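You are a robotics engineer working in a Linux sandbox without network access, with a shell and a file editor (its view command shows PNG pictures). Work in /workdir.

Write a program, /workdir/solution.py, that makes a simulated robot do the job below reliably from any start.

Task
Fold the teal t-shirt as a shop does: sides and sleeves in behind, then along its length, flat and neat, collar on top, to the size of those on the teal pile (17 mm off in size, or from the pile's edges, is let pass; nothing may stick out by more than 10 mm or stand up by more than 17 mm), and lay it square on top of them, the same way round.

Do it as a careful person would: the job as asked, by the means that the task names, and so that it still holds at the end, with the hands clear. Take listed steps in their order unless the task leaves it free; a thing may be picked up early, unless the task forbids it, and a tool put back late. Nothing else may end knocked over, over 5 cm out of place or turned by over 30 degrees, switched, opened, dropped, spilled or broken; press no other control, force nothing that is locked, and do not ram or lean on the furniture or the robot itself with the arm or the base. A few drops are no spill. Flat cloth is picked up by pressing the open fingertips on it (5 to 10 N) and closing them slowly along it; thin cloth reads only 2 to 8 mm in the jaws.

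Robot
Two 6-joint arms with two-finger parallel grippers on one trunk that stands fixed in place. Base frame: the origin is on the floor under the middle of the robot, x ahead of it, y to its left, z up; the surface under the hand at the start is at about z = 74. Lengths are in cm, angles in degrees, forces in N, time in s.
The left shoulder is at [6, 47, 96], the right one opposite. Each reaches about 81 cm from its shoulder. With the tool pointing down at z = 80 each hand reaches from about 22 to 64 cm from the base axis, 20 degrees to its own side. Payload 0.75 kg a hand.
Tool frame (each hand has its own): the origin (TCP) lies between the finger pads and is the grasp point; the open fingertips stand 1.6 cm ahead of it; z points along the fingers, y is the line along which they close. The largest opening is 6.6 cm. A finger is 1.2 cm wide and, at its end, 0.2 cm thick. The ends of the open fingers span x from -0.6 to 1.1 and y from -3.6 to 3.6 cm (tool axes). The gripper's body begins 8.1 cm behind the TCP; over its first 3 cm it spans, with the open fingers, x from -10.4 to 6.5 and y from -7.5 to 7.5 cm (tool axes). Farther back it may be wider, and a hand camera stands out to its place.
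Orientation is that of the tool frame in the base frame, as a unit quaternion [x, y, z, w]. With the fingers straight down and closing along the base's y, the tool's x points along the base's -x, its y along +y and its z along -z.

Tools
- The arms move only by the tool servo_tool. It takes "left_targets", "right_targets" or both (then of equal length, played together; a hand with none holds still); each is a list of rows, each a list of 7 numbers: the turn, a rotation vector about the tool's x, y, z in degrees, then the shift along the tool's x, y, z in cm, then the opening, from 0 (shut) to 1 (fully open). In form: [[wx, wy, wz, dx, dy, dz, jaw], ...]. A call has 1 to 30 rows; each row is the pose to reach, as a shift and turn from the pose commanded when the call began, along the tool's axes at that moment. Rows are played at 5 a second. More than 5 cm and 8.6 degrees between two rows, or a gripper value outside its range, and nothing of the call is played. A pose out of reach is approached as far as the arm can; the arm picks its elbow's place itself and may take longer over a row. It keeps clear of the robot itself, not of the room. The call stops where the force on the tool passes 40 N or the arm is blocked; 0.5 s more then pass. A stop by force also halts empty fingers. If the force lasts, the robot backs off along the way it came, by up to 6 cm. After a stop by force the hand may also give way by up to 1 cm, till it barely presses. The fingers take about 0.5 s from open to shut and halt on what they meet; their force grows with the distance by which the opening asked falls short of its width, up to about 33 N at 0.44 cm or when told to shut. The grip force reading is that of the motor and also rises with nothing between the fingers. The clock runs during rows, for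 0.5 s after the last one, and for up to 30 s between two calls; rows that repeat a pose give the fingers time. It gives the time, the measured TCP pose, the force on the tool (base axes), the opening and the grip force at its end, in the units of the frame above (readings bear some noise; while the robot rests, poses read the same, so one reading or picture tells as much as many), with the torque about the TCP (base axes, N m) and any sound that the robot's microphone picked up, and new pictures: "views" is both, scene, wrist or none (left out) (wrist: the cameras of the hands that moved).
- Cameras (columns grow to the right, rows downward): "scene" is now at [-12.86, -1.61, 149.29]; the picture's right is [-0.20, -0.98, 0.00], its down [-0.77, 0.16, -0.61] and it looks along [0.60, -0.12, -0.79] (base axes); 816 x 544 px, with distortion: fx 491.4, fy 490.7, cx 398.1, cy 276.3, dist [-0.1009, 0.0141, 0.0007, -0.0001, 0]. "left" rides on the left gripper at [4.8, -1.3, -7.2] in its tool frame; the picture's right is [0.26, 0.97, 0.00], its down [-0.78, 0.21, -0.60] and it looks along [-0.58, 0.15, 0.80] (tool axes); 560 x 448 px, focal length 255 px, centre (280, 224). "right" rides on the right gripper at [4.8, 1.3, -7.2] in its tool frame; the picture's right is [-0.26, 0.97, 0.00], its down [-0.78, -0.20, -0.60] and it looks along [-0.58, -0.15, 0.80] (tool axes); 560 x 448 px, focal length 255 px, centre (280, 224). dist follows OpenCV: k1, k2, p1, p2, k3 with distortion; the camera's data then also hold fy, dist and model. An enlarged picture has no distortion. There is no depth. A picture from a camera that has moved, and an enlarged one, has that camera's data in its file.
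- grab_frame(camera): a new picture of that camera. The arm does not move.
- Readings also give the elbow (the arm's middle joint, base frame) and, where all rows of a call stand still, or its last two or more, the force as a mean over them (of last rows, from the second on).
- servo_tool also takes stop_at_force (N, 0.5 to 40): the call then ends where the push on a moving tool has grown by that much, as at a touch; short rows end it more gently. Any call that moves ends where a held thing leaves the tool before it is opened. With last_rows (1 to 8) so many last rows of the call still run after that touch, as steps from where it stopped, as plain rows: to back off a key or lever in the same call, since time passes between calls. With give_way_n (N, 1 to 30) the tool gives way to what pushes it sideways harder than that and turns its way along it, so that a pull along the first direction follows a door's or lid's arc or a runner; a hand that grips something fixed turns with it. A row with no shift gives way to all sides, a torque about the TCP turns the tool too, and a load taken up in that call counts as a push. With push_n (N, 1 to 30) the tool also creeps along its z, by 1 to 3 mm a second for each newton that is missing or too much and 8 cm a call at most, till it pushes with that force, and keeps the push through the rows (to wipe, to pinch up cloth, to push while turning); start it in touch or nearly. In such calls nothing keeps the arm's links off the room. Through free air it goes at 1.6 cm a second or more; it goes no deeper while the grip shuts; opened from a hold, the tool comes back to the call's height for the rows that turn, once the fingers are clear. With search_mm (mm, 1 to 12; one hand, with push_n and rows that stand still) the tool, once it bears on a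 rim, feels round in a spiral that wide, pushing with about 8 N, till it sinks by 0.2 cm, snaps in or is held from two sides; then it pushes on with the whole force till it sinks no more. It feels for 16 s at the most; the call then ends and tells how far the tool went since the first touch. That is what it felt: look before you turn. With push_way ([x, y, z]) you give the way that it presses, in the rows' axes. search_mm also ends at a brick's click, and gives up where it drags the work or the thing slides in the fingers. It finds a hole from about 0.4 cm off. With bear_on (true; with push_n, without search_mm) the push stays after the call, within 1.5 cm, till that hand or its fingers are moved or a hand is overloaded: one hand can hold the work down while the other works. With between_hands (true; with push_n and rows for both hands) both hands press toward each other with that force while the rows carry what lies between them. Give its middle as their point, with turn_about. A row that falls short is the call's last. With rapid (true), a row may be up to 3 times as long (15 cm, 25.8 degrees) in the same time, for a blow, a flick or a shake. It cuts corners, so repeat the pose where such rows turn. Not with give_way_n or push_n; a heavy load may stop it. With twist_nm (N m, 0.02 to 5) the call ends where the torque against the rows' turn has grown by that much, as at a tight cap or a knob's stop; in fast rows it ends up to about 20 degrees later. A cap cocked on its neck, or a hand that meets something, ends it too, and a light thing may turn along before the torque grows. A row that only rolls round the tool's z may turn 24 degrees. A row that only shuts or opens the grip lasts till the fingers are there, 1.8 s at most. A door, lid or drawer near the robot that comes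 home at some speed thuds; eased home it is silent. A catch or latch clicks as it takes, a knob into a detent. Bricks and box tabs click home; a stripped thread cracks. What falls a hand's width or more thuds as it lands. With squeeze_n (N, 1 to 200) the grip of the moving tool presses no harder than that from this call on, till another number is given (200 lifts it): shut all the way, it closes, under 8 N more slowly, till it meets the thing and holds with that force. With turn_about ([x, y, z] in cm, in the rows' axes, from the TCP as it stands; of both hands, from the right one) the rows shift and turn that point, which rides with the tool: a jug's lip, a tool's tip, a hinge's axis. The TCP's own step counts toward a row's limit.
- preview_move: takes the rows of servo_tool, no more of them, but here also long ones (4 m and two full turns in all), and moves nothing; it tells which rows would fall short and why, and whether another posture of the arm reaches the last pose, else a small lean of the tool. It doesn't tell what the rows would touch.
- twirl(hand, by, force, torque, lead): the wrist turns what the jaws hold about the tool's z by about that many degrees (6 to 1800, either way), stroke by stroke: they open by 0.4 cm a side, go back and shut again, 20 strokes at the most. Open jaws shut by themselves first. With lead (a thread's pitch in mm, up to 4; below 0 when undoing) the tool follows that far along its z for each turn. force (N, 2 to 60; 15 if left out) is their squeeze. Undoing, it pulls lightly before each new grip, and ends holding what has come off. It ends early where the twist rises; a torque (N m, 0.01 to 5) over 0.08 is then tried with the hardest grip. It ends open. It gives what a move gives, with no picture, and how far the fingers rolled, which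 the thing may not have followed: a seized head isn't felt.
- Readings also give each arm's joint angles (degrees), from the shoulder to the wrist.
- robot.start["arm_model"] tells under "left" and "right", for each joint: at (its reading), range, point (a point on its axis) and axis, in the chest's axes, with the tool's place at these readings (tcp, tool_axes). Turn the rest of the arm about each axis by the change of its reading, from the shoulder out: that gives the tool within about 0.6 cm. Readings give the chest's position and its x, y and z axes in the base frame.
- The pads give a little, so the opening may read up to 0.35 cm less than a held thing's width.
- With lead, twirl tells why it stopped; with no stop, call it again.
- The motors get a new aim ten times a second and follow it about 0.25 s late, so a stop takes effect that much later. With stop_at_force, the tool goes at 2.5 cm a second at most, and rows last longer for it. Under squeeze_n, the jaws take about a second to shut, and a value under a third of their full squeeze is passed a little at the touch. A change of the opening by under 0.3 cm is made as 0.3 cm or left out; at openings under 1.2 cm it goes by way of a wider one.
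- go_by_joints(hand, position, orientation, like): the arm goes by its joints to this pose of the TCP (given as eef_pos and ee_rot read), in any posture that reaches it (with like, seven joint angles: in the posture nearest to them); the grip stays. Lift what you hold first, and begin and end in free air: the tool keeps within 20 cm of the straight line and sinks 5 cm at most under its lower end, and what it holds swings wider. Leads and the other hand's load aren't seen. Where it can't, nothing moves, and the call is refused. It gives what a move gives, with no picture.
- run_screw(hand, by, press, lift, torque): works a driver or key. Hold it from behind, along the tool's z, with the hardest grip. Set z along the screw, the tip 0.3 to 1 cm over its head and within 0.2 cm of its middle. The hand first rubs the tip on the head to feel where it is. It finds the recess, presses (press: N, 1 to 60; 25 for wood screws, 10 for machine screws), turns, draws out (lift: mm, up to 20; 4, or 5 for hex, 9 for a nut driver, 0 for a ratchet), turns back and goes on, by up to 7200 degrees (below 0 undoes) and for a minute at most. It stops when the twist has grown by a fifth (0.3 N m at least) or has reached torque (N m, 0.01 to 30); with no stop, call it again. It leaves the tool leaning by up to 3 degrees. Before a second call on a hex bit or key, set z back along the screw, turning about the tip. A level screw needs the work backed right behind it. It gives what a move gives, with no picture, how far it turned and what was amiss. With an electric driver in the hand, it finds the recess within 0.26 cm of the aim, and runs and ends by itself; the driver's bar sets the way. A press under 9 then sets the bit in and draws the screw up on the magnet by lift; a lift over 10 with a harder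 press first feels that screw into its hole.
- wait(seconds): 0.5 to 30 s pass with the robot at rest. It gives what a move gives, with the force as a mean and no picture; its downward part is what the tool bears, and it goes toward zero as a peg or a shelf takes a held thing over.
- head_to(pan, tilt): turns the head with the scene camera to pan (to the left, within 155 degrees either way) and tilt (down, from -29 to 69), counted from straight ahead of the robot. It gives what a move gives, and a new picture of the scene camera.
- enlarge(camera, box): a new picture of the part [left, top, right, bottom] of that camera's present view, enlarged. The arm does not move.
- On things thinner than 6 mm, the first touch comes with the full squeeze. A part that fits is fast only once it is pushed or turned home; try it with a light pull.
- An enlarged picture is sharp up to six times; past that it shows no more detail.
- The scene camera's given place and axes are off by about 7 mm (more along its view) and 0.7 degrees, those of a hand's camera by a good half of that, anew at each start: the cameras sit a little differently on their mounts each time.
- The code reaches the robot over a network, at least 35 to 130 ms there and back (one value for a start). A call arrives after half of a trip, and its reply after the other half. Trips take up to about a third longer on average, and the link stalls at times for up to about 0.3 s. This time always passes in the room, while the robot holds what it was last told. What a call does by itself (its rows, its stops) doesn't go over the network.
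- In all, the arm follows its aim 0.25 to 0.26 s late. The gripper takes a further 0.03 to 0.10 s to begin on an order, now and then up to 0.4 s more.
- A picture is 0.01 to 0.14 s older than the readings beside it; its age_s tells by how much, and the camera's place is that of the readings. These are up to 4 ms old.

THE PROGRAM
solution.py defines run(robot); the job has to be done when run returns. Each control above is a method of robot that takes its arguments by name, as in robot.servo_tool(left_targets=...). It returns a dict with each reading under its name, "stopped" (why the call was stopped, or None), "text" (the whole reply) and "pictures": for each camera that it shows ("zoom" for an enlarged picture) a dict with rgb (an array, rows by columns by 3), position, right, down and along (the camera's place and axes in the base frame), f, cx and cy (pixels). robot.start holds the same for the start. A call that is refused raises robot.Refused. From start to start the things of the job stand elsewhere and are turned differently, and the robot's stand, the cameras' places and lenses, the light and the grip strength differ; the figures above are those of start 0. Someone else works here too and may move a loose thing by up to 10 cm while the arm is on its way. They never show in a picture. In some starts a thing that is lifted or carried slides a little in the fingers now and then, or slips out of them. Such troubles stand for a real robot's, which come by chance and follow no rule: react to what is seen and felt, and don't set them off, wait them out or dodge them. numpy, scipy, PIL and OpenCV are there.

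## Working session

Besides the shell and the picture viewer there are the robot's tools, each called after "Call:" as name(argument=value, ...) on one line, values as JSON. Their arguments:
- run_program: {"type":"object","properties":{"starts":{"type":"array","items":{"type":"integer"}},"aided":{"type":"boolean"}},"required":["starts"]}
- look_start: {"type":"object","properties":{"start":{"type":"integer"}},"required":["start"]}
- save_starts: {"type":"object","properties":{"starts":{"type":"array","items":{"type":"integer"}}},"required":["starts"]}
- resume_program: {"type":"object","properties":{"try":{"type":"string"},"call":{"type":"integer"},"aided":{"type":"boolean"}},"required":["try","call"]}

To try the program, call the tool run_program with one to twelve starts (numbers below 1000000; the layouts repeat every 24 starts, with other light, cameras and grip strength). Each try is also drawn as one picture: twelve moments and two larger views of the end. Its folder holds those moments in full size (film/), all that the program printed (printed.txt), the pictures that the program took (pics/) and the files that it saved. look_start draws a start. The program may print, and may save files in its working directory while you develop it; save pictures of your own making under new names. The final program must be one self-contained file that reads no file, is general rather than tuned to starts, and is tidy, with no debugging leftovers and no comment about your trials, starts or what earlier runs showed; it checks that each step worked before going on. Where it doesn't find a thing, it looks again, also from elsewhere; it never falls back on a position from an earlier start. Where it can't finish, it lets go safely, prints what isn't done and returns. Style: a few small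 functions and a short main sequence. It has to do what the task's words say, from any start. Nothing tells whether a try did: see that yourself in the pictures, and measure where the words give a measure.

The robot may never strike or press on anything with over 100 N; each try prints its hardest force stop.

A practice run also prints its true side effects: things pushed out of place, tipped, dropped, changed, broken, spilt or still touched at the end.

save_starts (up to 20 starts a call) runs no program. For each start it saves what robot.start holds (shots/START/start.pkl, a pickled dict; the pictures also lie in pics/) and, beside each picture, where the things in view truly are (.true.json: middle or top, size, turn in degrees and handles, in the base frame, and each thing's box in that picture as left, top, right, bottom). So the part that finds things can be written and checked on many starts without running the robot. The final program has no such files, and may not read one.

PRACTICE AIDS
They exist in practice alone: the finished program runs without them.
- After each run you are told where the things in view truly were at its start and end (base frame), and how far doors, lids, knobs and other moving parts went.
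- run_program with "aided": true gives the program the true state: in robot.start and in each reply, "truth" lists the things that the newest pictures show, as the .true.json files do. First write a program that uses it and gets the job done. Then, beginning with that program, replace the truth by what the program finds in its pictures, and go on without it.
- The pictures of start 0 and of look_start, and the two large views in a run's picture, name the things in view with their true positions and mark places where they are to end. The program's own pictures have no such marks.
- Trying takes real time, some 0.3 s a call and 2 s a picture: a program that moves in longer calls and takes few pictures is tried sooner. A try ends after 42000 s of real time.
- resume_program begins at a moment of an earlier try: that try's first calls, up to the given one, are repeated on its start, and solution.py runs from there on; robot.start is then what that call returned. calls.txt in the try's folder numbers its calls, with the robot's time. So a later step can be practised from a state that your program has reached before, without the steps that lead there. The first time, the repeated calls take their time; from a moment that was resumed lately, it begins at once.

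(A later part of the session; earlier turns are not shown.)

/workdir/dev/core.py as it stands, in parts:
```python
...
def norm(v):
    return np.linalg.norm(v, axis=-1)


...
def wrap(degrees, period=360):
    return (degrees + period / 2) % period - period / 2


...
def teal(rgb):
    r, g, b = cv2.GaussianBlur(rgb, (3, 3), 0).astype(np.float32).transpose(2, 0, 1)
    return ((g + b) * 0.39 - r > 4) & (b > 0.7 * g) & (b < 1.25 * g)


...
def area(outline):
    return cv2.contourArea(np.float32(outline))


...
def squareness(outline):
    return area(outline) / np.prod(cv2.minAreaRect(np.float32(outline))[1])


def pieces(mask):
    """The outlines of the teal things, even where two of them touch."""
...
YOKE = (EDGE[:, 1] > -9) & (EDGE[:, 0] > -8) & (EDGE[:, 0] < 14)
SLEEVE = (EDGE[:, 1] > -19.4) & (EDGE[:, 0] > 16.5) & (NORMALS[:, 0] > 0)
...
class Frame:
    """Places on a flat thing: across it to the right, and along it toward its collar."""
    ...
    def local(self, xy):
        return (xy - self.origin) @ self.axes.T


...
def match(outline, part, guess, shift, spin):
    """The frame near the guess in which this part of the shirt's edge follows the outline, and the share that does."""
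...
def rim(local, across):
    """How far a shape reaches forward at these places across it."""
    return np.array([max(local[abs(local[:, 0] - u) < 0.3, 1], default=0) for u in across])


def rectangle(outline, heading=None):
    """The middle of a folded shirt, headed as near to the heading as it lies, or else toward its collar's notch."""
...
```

View /workdir/tmp/d.jpg

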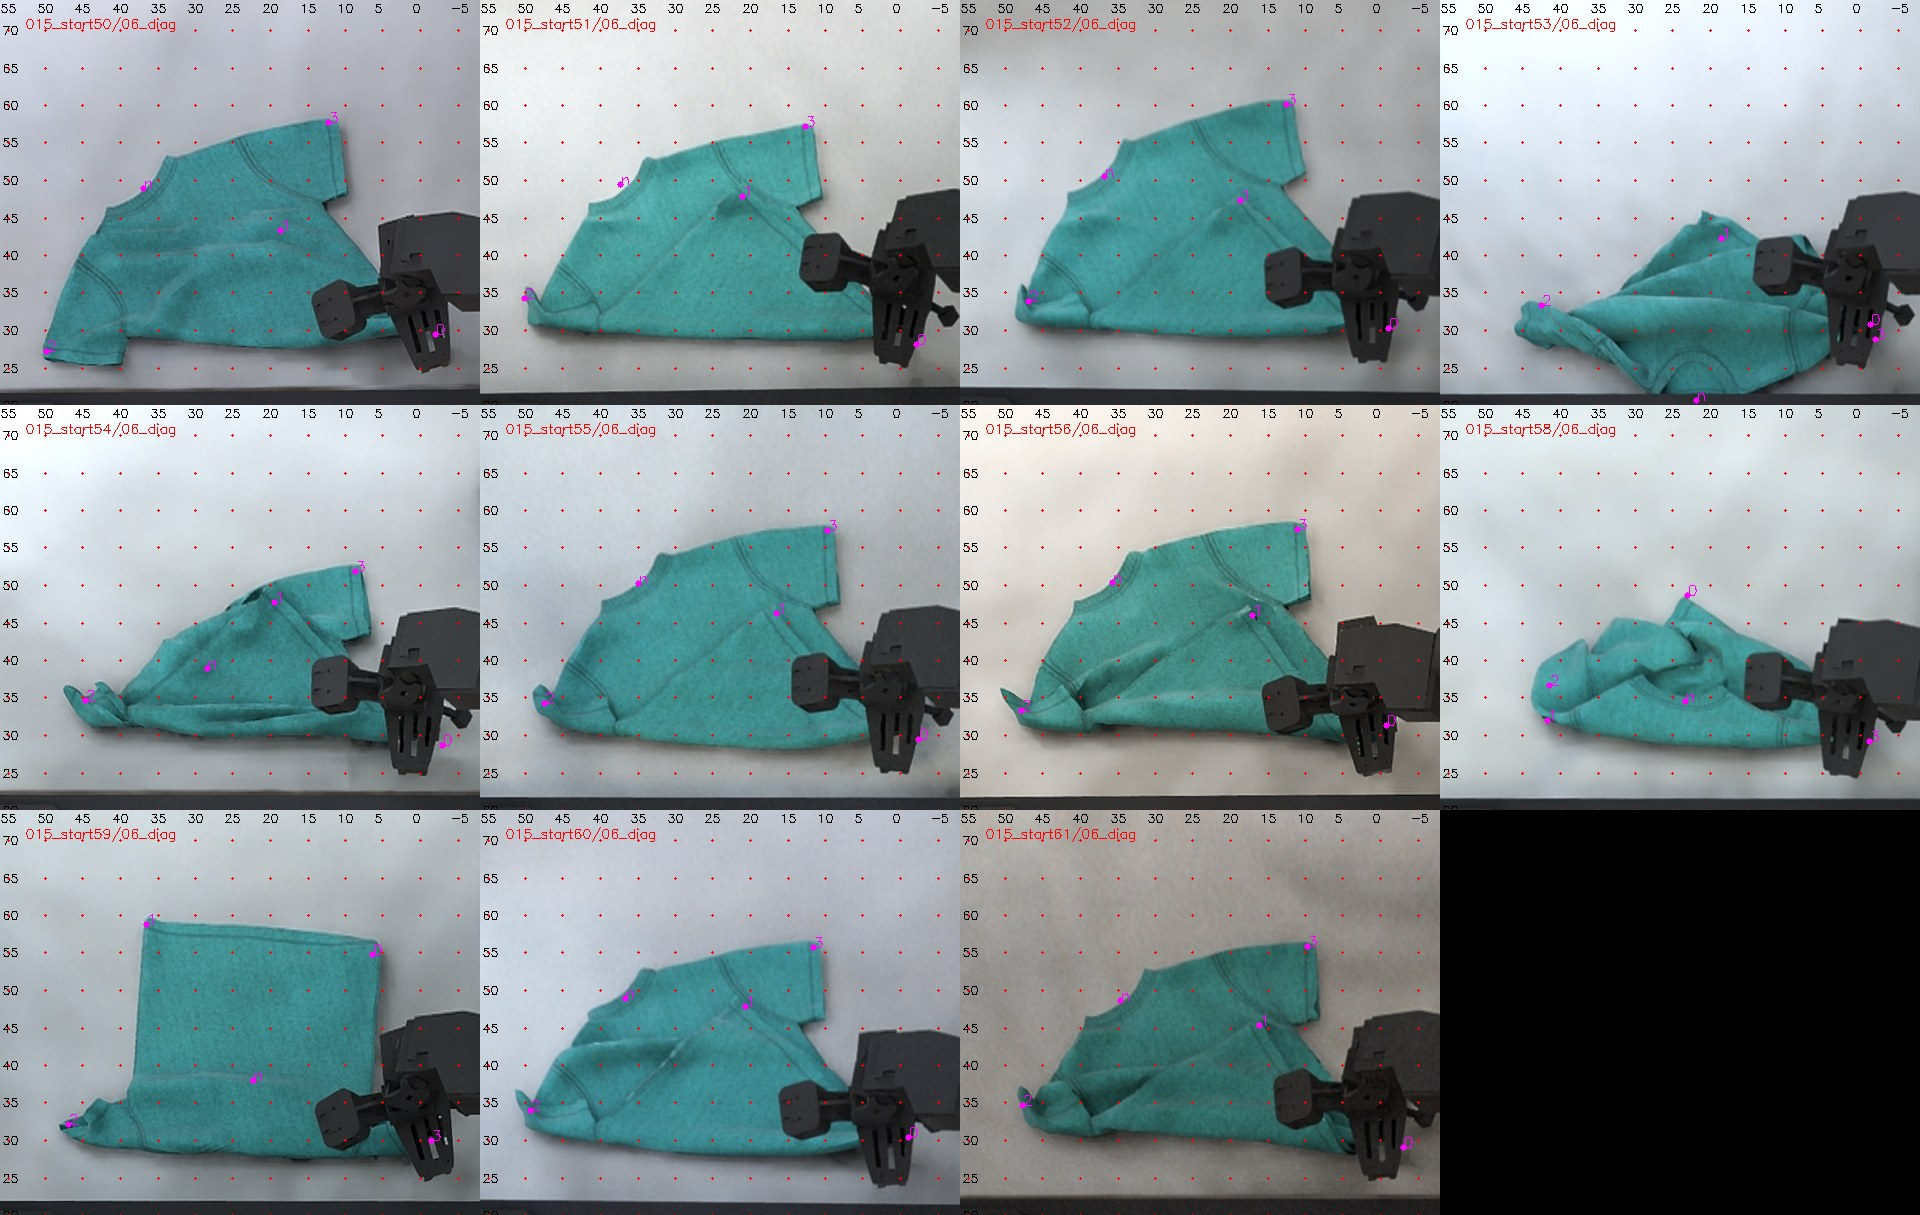

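View /workdir/tmp/a.jpg

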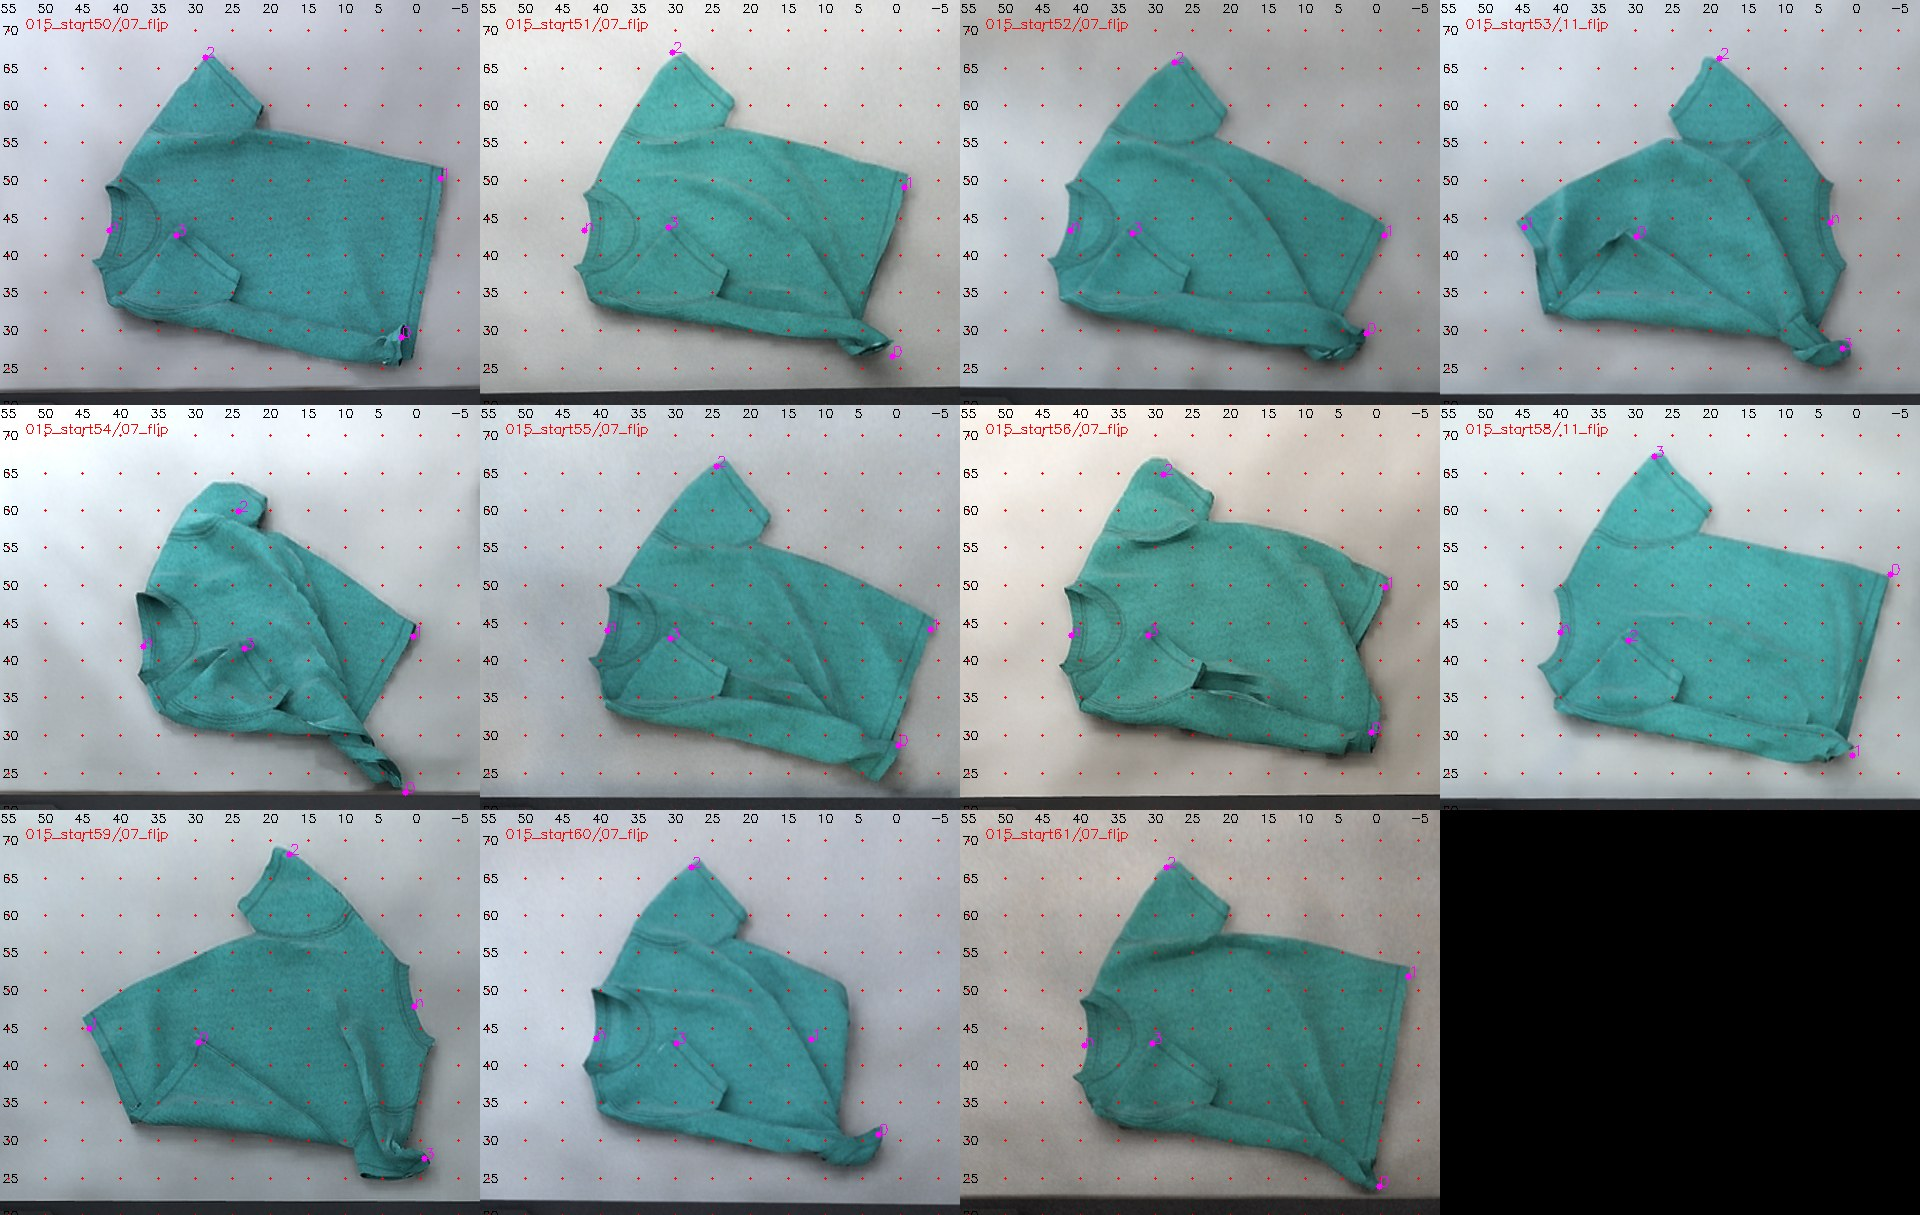

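View /workdir/tmp/b.jpg

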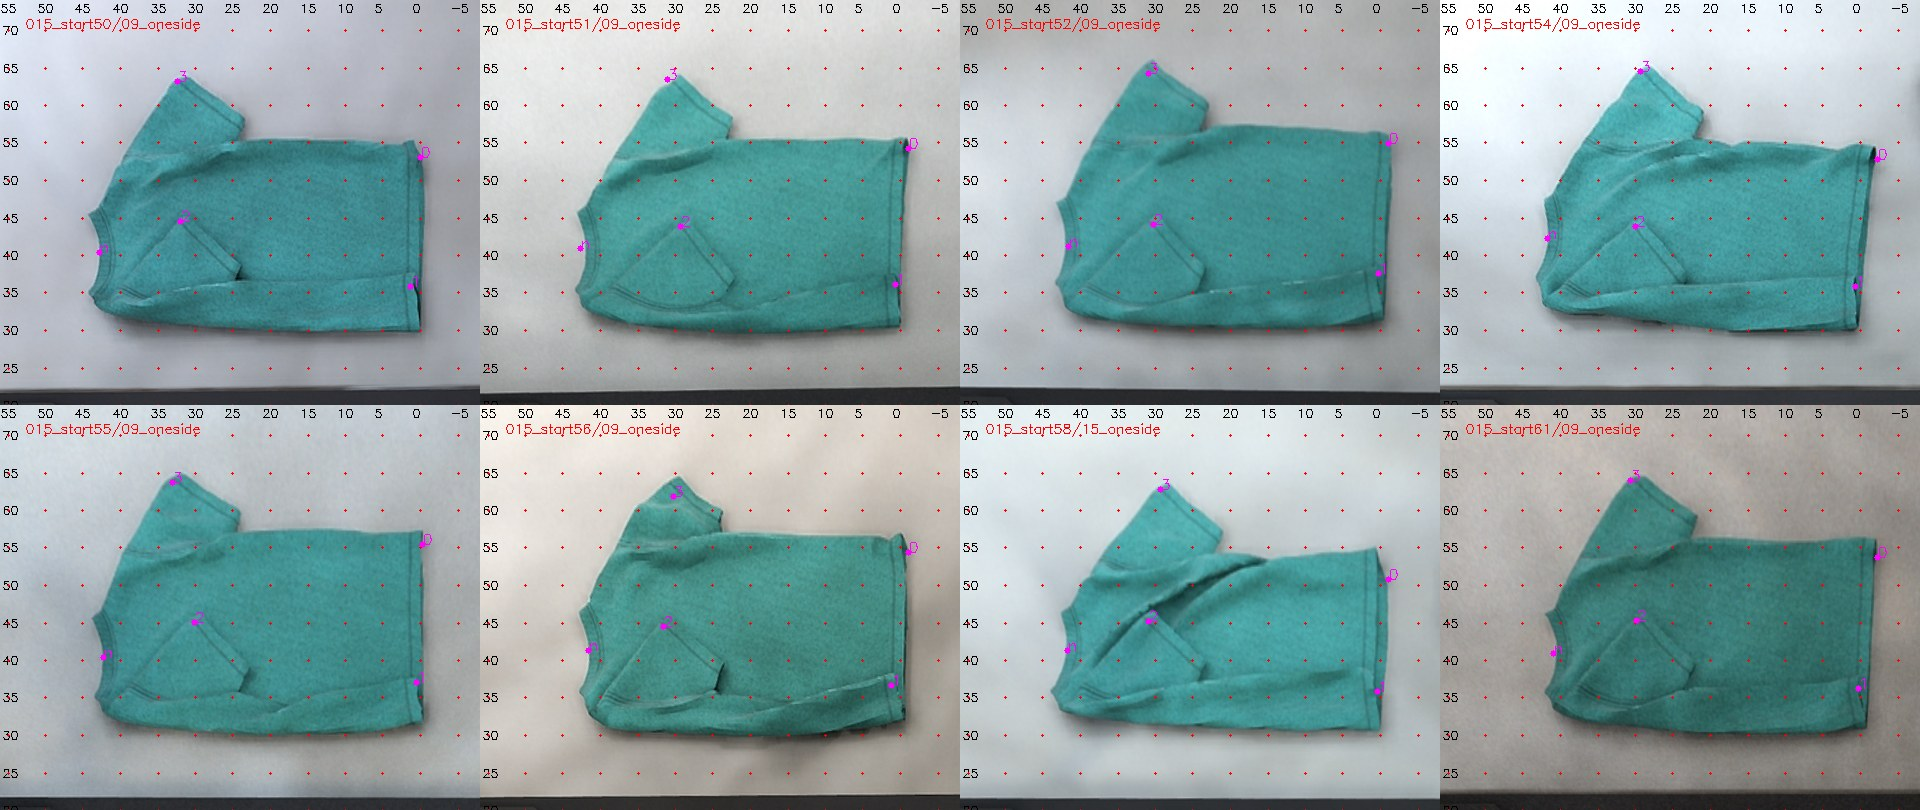

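View /workdir/tmp/c.jpg

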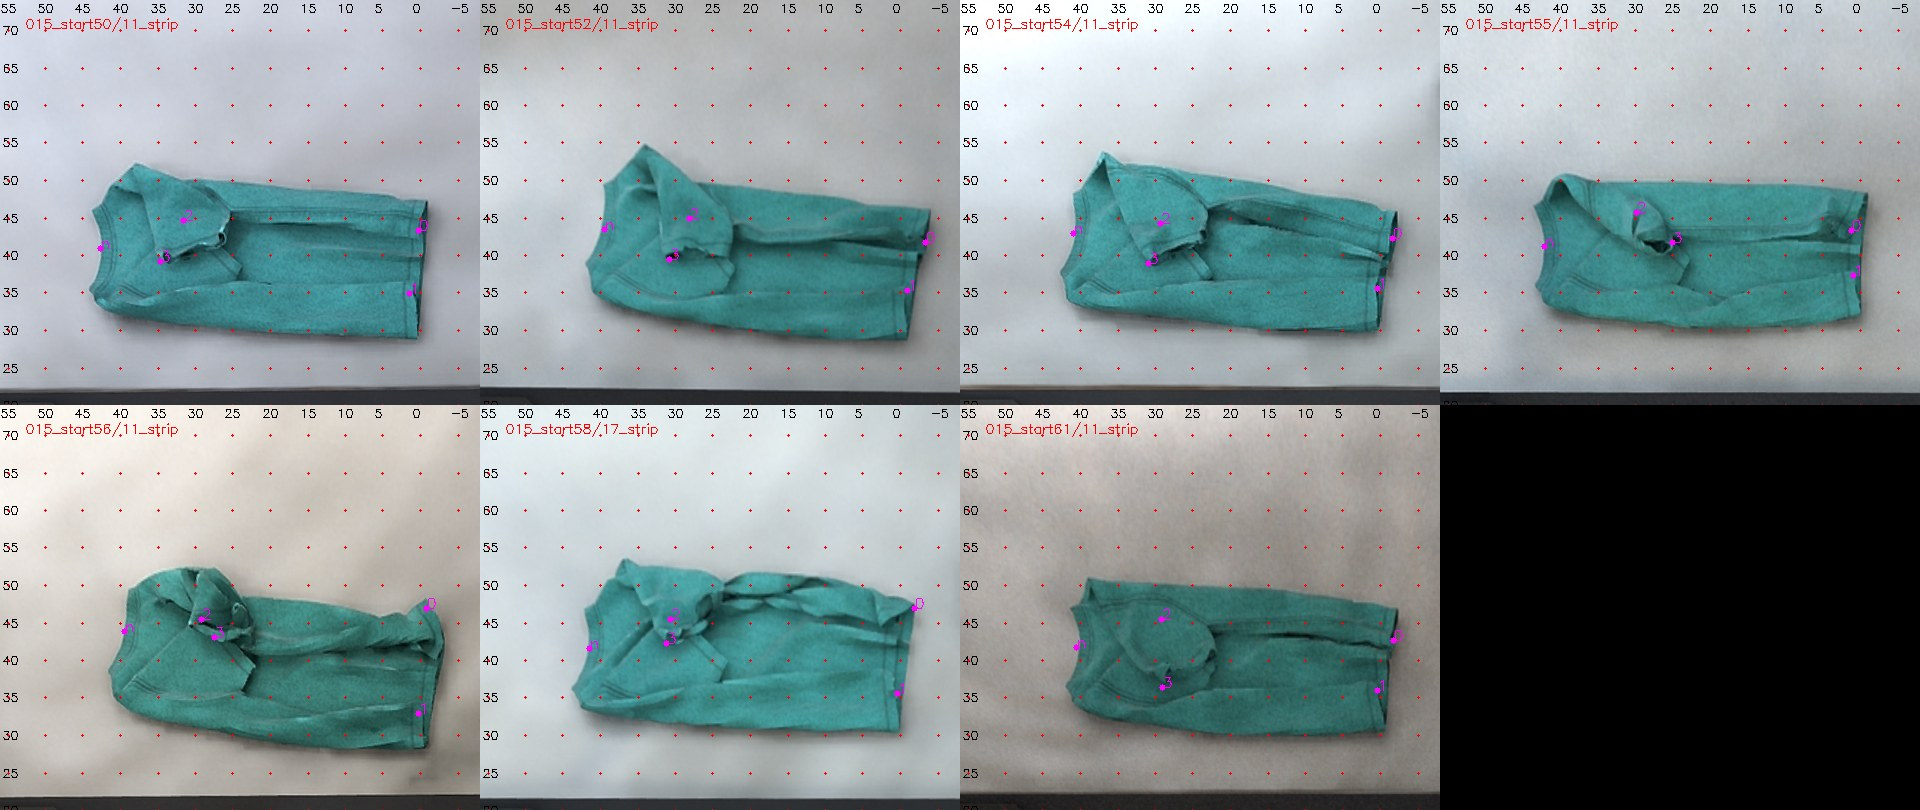

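```bash
cd /workdir; python3 - <<'E'
import sys,glob,pickle,cv2,numpy as np; sys.path.insert(0,'dev')
from core import *
np.set_printoptions(precision=1,suppress=True)
print('DIAG')
for f in sorted(glob.glob('runs/01[35]_*/??_diag.pkl')):
    d=pickle.load(open(f,'rb')); o=d[0]; t=d[1]
    F,q=match(o,YOKE|SLEEVE,Frame((50,37),41),11,12)
    c=np.array(t['own_corners'])[:,:2] if t else None
    print(f[5:-4],F.origin,round(F.heading),round(q,2),'neck err',t and round(float(norm(F(0,-1)-t['neck'][:2])),1),'tip err',t and round(float(norm(F(25.2,-10.6)-c[2:]).min()),1))
print('PILE')
L="0 (39.9,-35.2,-13) 1 (39.6,-25.3,7) 2 (39.5,-22.3,-6) 3 (48.8,-43,-21) 4 (46.4,-31.4,1) 5 (41.8,-29.6,-23) 6 (56.6,-19.8,14) 7 (37,-35.1,3) 8 (40.5,-30.1,-18) 9 (43,-29.7,31) 10 (52.2,-20.1,-14) 11 (39.5,-34.3,26) 12 (49,-25.5,-12) 13 (55.5,-23.8,-12) 14 (44.9,-25.2,-14) 15 (54.7,-14.6,-28) 16 (40.8,-31.3,6) 17 (47.5,-25.6,-14) 18 (52.2,-17.7,-12) 19 (43.9,-29.7,-11) 20 (41,-39.8,1) 21 (42.4,-45.6,-28) 22 (52.6,-20.5,31) 23 (41.6,-23.8,-30)".split()
L={int(k):eval(v) for k,v in zip(L[::2],L[1::2])}
for f in sorted(glob.glob('runs/01[035]_*/??_start.png')):
    s=int(f.split('start')[1].split('/')[0]); view=cv2.imread(f)[...,::-1]; ps=pieces(teal(view)); p=max(ps[:2],key=squareness)
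    c=np.array([-12.5,0]); p2=p+(c-p)*1.8/75; F=rectangle(p2); T=L[s%24]
    def notch(frame):
        ends = rim(frame.local(p2), np.arange(-7, 7.1, 0.5)); return min(ends[:9].max(), ends[-9:].max()) - ends[10:19].min()
    print(s,len(ps),[(round(area(o)),round(squareness(o),2)) for o in ps],F.origin-T[:2],round(wrap(F.heading-T[2]),1),np.array([notch(Frame(F.origin,T[2]+wrap(F.heading-T[2],90)+90*k)) for k in range(4)]),'top',round(p[:,1].max(),1),'heap lo',round(min(ps[:2],key=squareness)[:,1].min(),1))
E
```

```text
DIAG
013_start36/06_diag [48.9 37.2] 40 0.93 neck err 0.5 tip err 1.1
013_start37/06_diag [50.1 35.8] 39 1.0 neck err 0.1 tip err 1.0
013_start38/06_diag [54.1 49. ] 25 0.29 neck err 38.9 tip err 13.0
013_start39/06_diag [49.2 38.3] 39 1.0 neck err 0.1 tip err 1.3
013_start40/06_diag [52.4 34.6] 32 1.0 neck err 0.2 tip err 1.3
013_start41/07_diag [37.5 38.7] 56 0.34 neck err 34.7 tip err 9.3
013_start42/06_diag [49.3 37.2] 34 0.98 neck err 0.6 tip err 1.0
013_start43/06_diag [50.9 36.8] 38 0.99 neck err 0.2 tip err 1.1
013_start44/06_diag [49.9 37.8] 36 0.99 neck err 0.4 tip err 0.8
013_start45/06_diag [50.4 37. ] 39 1.0 neck err 0.4 tip err 1.3
013_start46/07_diag [41.6 32.8] 32 0.41 neck err 32.6 tip err 8.1
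013_start47/07_diag [39.2 39.9] 50 0.28 neck err 35.7 tip err 9.9
015_start50/06_diag [49.9 37.2] 41 0.95 neck err 0.5 tip err 1.2
015_start51/06_diag [49.5 37.8] 39 0.99 neck err 0.7 tip err 1.1
015_start52/06_diag [51.8 37.6] 43 1.0 neck err 0.6 tip err 1.2
015_start53/06_diag [37.6 31.1] 49 0.39 neck err 18.5 tip err 22.7
015_start53/08_diag [60.8 46.4] 20 0.28 neck err 39.4 tip err 12.4
015_start53/10_diag [57.1 33.6] 25 0.78 neck err 20.3 tip err 30.1
015_start54/06_diag [43.1 33.6] 44 0.88 neck err 5.7 tip err 1.3
015_start55/06_diag [51.2 35.5] 37 1.0 neck err 0.2 tip err 1.1
015_start56/06_diag [51.3 36.6] 38 0.99 neck err 0.2 tip err 1.4
015_start58/06_diag [43.2 37.2] 26 0.51 neck err 15.5 tip err 19.1
015_start58/08_diag [39.6 23.7] 50 0.26 neck err 25.4 tip err 6.2
015_start58/10_diag [49.4 36.3] 42 0.73 neck err 5.4 tip err 1.1
015_start59/06_diag [57.4 31.6] 20 0.76 neck err 20.5 tip err 26.6
015_start60/06_diag [50.4 37.3] 36 0.98 neck err 0.5 tip err 1.1
015_start61/06_diag [49.3 35.3] 38 0.99 neck err 0.1 tip err 1.0
PILE
24 2 [(424, np.float64(0.91)), (331, np.float64(0.72))] [-0.3 -0. ] 0.0 [ 1.1  0.  -0.2  0. ] top -24.5 heap lo -11.8
25 2 [(427, np.float64(0.92)), (331, np.float64(0.72))] [-0.4 -0.1] -0.5 [ 1.1  0.1 -0.   0. ] top -15.2 heap lo -13.5
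26 2 [(409, np.float64(0.92)), (325, np.float64(0.72))] [-0.1 -0. ] -0.0 [ 1.1 -0.  -0.  -0. ] top -12.7 heap lo 3.3
27 2 [(455, np.float64(0.91)), (352, np.float64(0.72))] [ 0.9 -1.4] -0.8 [ 1.1  0.  -0.1  0. ] top -32.4 heap lo -13.8
28 2 [(443, np.float64(0.92)), (343, np.float64(0.72))] [-0.3 -0.3] -1.3 [ 0.9  0.1 -0.1 -0.1] top -22.4 heap lo -12.3
29 2 [(414, np.float64(0.92)), (344, np.float64(0.73))] [-0.5  0.1] -0.3 [ 1.2 -0.  -0.  -0. ] top -17.9 heap lo -10.5
30 2 [(433, np.float64(0.91)), (324, np.float64(0.72))] [0.2 0.1] -1.5 [ 1.   0.  -0.1  0. ] top -8.7 heap lo 1.4
31 2 [(437, np.float64(0.92)), (347, np.float64(0.73))] [ 0.  -0.1] -0.8 [ 1.2  0.1 -0.   0. ] top -25.7 heap lo -19.7
32 2 [(446, np.float64(0.91)), (350, np.float64(0.73))] [ 0.1 -0.5] -0.4 [ 1.1 -0.  -0.1 -0. ] top -18.9 heap lo -13.1
33 2 [(432, np.float64(0.91)), (341, np.float64(0.73))] [0.3 0.2] -1.5 [ 0.9  0.1 -0.  -0. ] top -17.2 heap lo -3.1
34 2 [(412, np.float64(0.92)), (335, np.float64(0.72))] [-0.2  0.3] 0.5 [ 1.1 -0.1  0.1 -0. ] top -9.2 heap lo 4.2
35 2 [(425, np.float64(0.91)), (331, np.float64(0.72))] [0.2 0.2] -1.1 [ 1.1  0.2 -0.  -0. ] top -22.2 heap lo -17.1
36 2 [(431, np.float64(0.91)), (347, np.float64(0.72))] [ 0.  -0.1] -1.1 [ 1.1  0.1 -0.1  0. ] top -15.2 heap lo -15.4
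37 2 [(419, np.float64(0.92)), (328, np.float64(0.72))] [0.2 0.2] -0.9 [ 1.1 -0.1 -0.1  0. ] top -13.1 heap lo -3.2
38 2 [(431, np.float64(0.92)), (347, np.float64(0.72))] [ 0.1 -0.2] -0.9 [ 1.1 -0.  -0.1  0. ] top -14.3 heap lo -11.1
39 2 [(410, np.float64(0.9)), (347, np.float64(0.72))] [0.1 0.3] -0.6 [ 1.2  0.2 -0.1  0. ] top -2.5 heap lo -3.8
40 2 [(430, np.float64(0.91)), (332, np.float64(0.73))] [0.4 0.3] -0.1 [ 1.1  0.1  0.  -0. ] top -21.0 heap lo -3.2
41 2 [(425, np.float64(0.92)), (333, np.float64(0.73))] [0.  0.3] -0.0 [ 1.1 -0.  -0.  -0.1] top -14.3 heap lo 3.3
42 2 [(409, np.float64(0.92)), (334, np.float64(0.72))] [-0.   0.1] 0.3 [ 1.2 -0.  -0.1  0.1] top -7.2 heap lo 3.2
43 2 [(436, np.float64(0.92)), (352, np.float64(0.73))] [-0.  -0.1] -0.4 [ 1.1 -0.  -0.1 -0. ] top -19.1 heap lo -3.2
44 2 [(441, np.float64(0.92)), (349, np.float64(0.73))] [-0.5 -0.4] -0.7 [ 1.   0.1 -0.1 -0. ] top -31.0 heap lo -20.8
45 2 [(423, np.float64(0.92)), (334, np.float64(0.72))] [-0.7 -0.2] -1.1 [ 1.1 -0.  -0.   0. ] top -33.8 heap lo -13.0
46 2 [(433, np.float64(0.91)), (326, np.float64(0.72))] [ 0.1 -0. ] -1.5 [ 1.   0.2 -0.  -0. ] top -8.0 heap lo -1.7
47 2 [(416, np.float64(0.91)), (330, np.float64(0.73))] [0.3 0.1] 0.5 [ 1.2 -0.1 -0.1 -0.1] top -11.4 heap lo -2.7
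50 2 [(411, np.float64(0.92)), (329, np.float64(0.72))] [ 0.1 -0.1] 0.5 [ 1.1 -0.1 -0.1  0. ] top -12.8 heap lo 3.1
51 2 [(441, np.float64(0.92)), (343, np.float64(0.72))] [ 1.2 -0.7] -0.0 [ 1.1  0.  -0.   0. ] top -31.9 heap lo -13.4
52 2 [(440, np.float64(0.92)), (344, np.float64(0.73))] [-0.2 -0.2] -1.0 [1.1 0.  0.  0. ] top -22.4 heap lo -12.3
53 2 [(419, np.float64(0.92)), (348, np.float64(0.73))] [-0.4 -0.2] 0.9 [ 1.3  0.  -0.1 -0. ] top -18.1 heap lo -10.7
54 2 [(439, np.float64(0.91)), (330, np.float64(0.72))] [0.2 0.1] -1.0 [ 1.   0.  -0.1  0. ] top -8.6 heap lo 1.3
55 2 [(437, np.float64(0.91)), (347, np.float64(0.72))] [ 0.  -0.1] -1.0 [ 1.1  0.   0.  -0. ] top -25.7 heap lo -19.7
56 2 [(420, np.float64(0.92)), (333, np.float64(0.72))] [0.4 0.1] 0.1 [ 1.1 -0.  -0.  -0. ] top -18.8 heap lo -12.8
57 2 [(432, np.float64(0.91)), (339, np.float64(0.73))] [0.3 0. ] -1.2 [ 1.   0.2 -0.  -0.1] top -17.2 heap lo -3.0
58 2 [(420, np.float64(0.92)), (345, np.float64(0.73))] [-0.4  0.2] -0.0 [ 1.2 -0.1 -0.1  0. ] top -9.1 heap lo 4.0
59 2 [(438, np.float64(0.91)), (345, np.float64(0.72))] [0.2 0. ] -1.1 [ 1.   0.2 -0.  -0.1] top -22.2 heap lo -17.4
60 2 [(429, np.float64(0.92)), (347, np.float64(0.72))] [-0.4 -0.2] -0.6 [ 1.1  0.1 -0.   0. ] top -15.3 heap lo -15.5
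61 2 [(420, np.float64(0.91)), (328, np.float64(0.72))] [0.2 0.2] -1.0 [ 1.1 -0.1 -0.   0. ] top -13.0 heap lo -3.3
```

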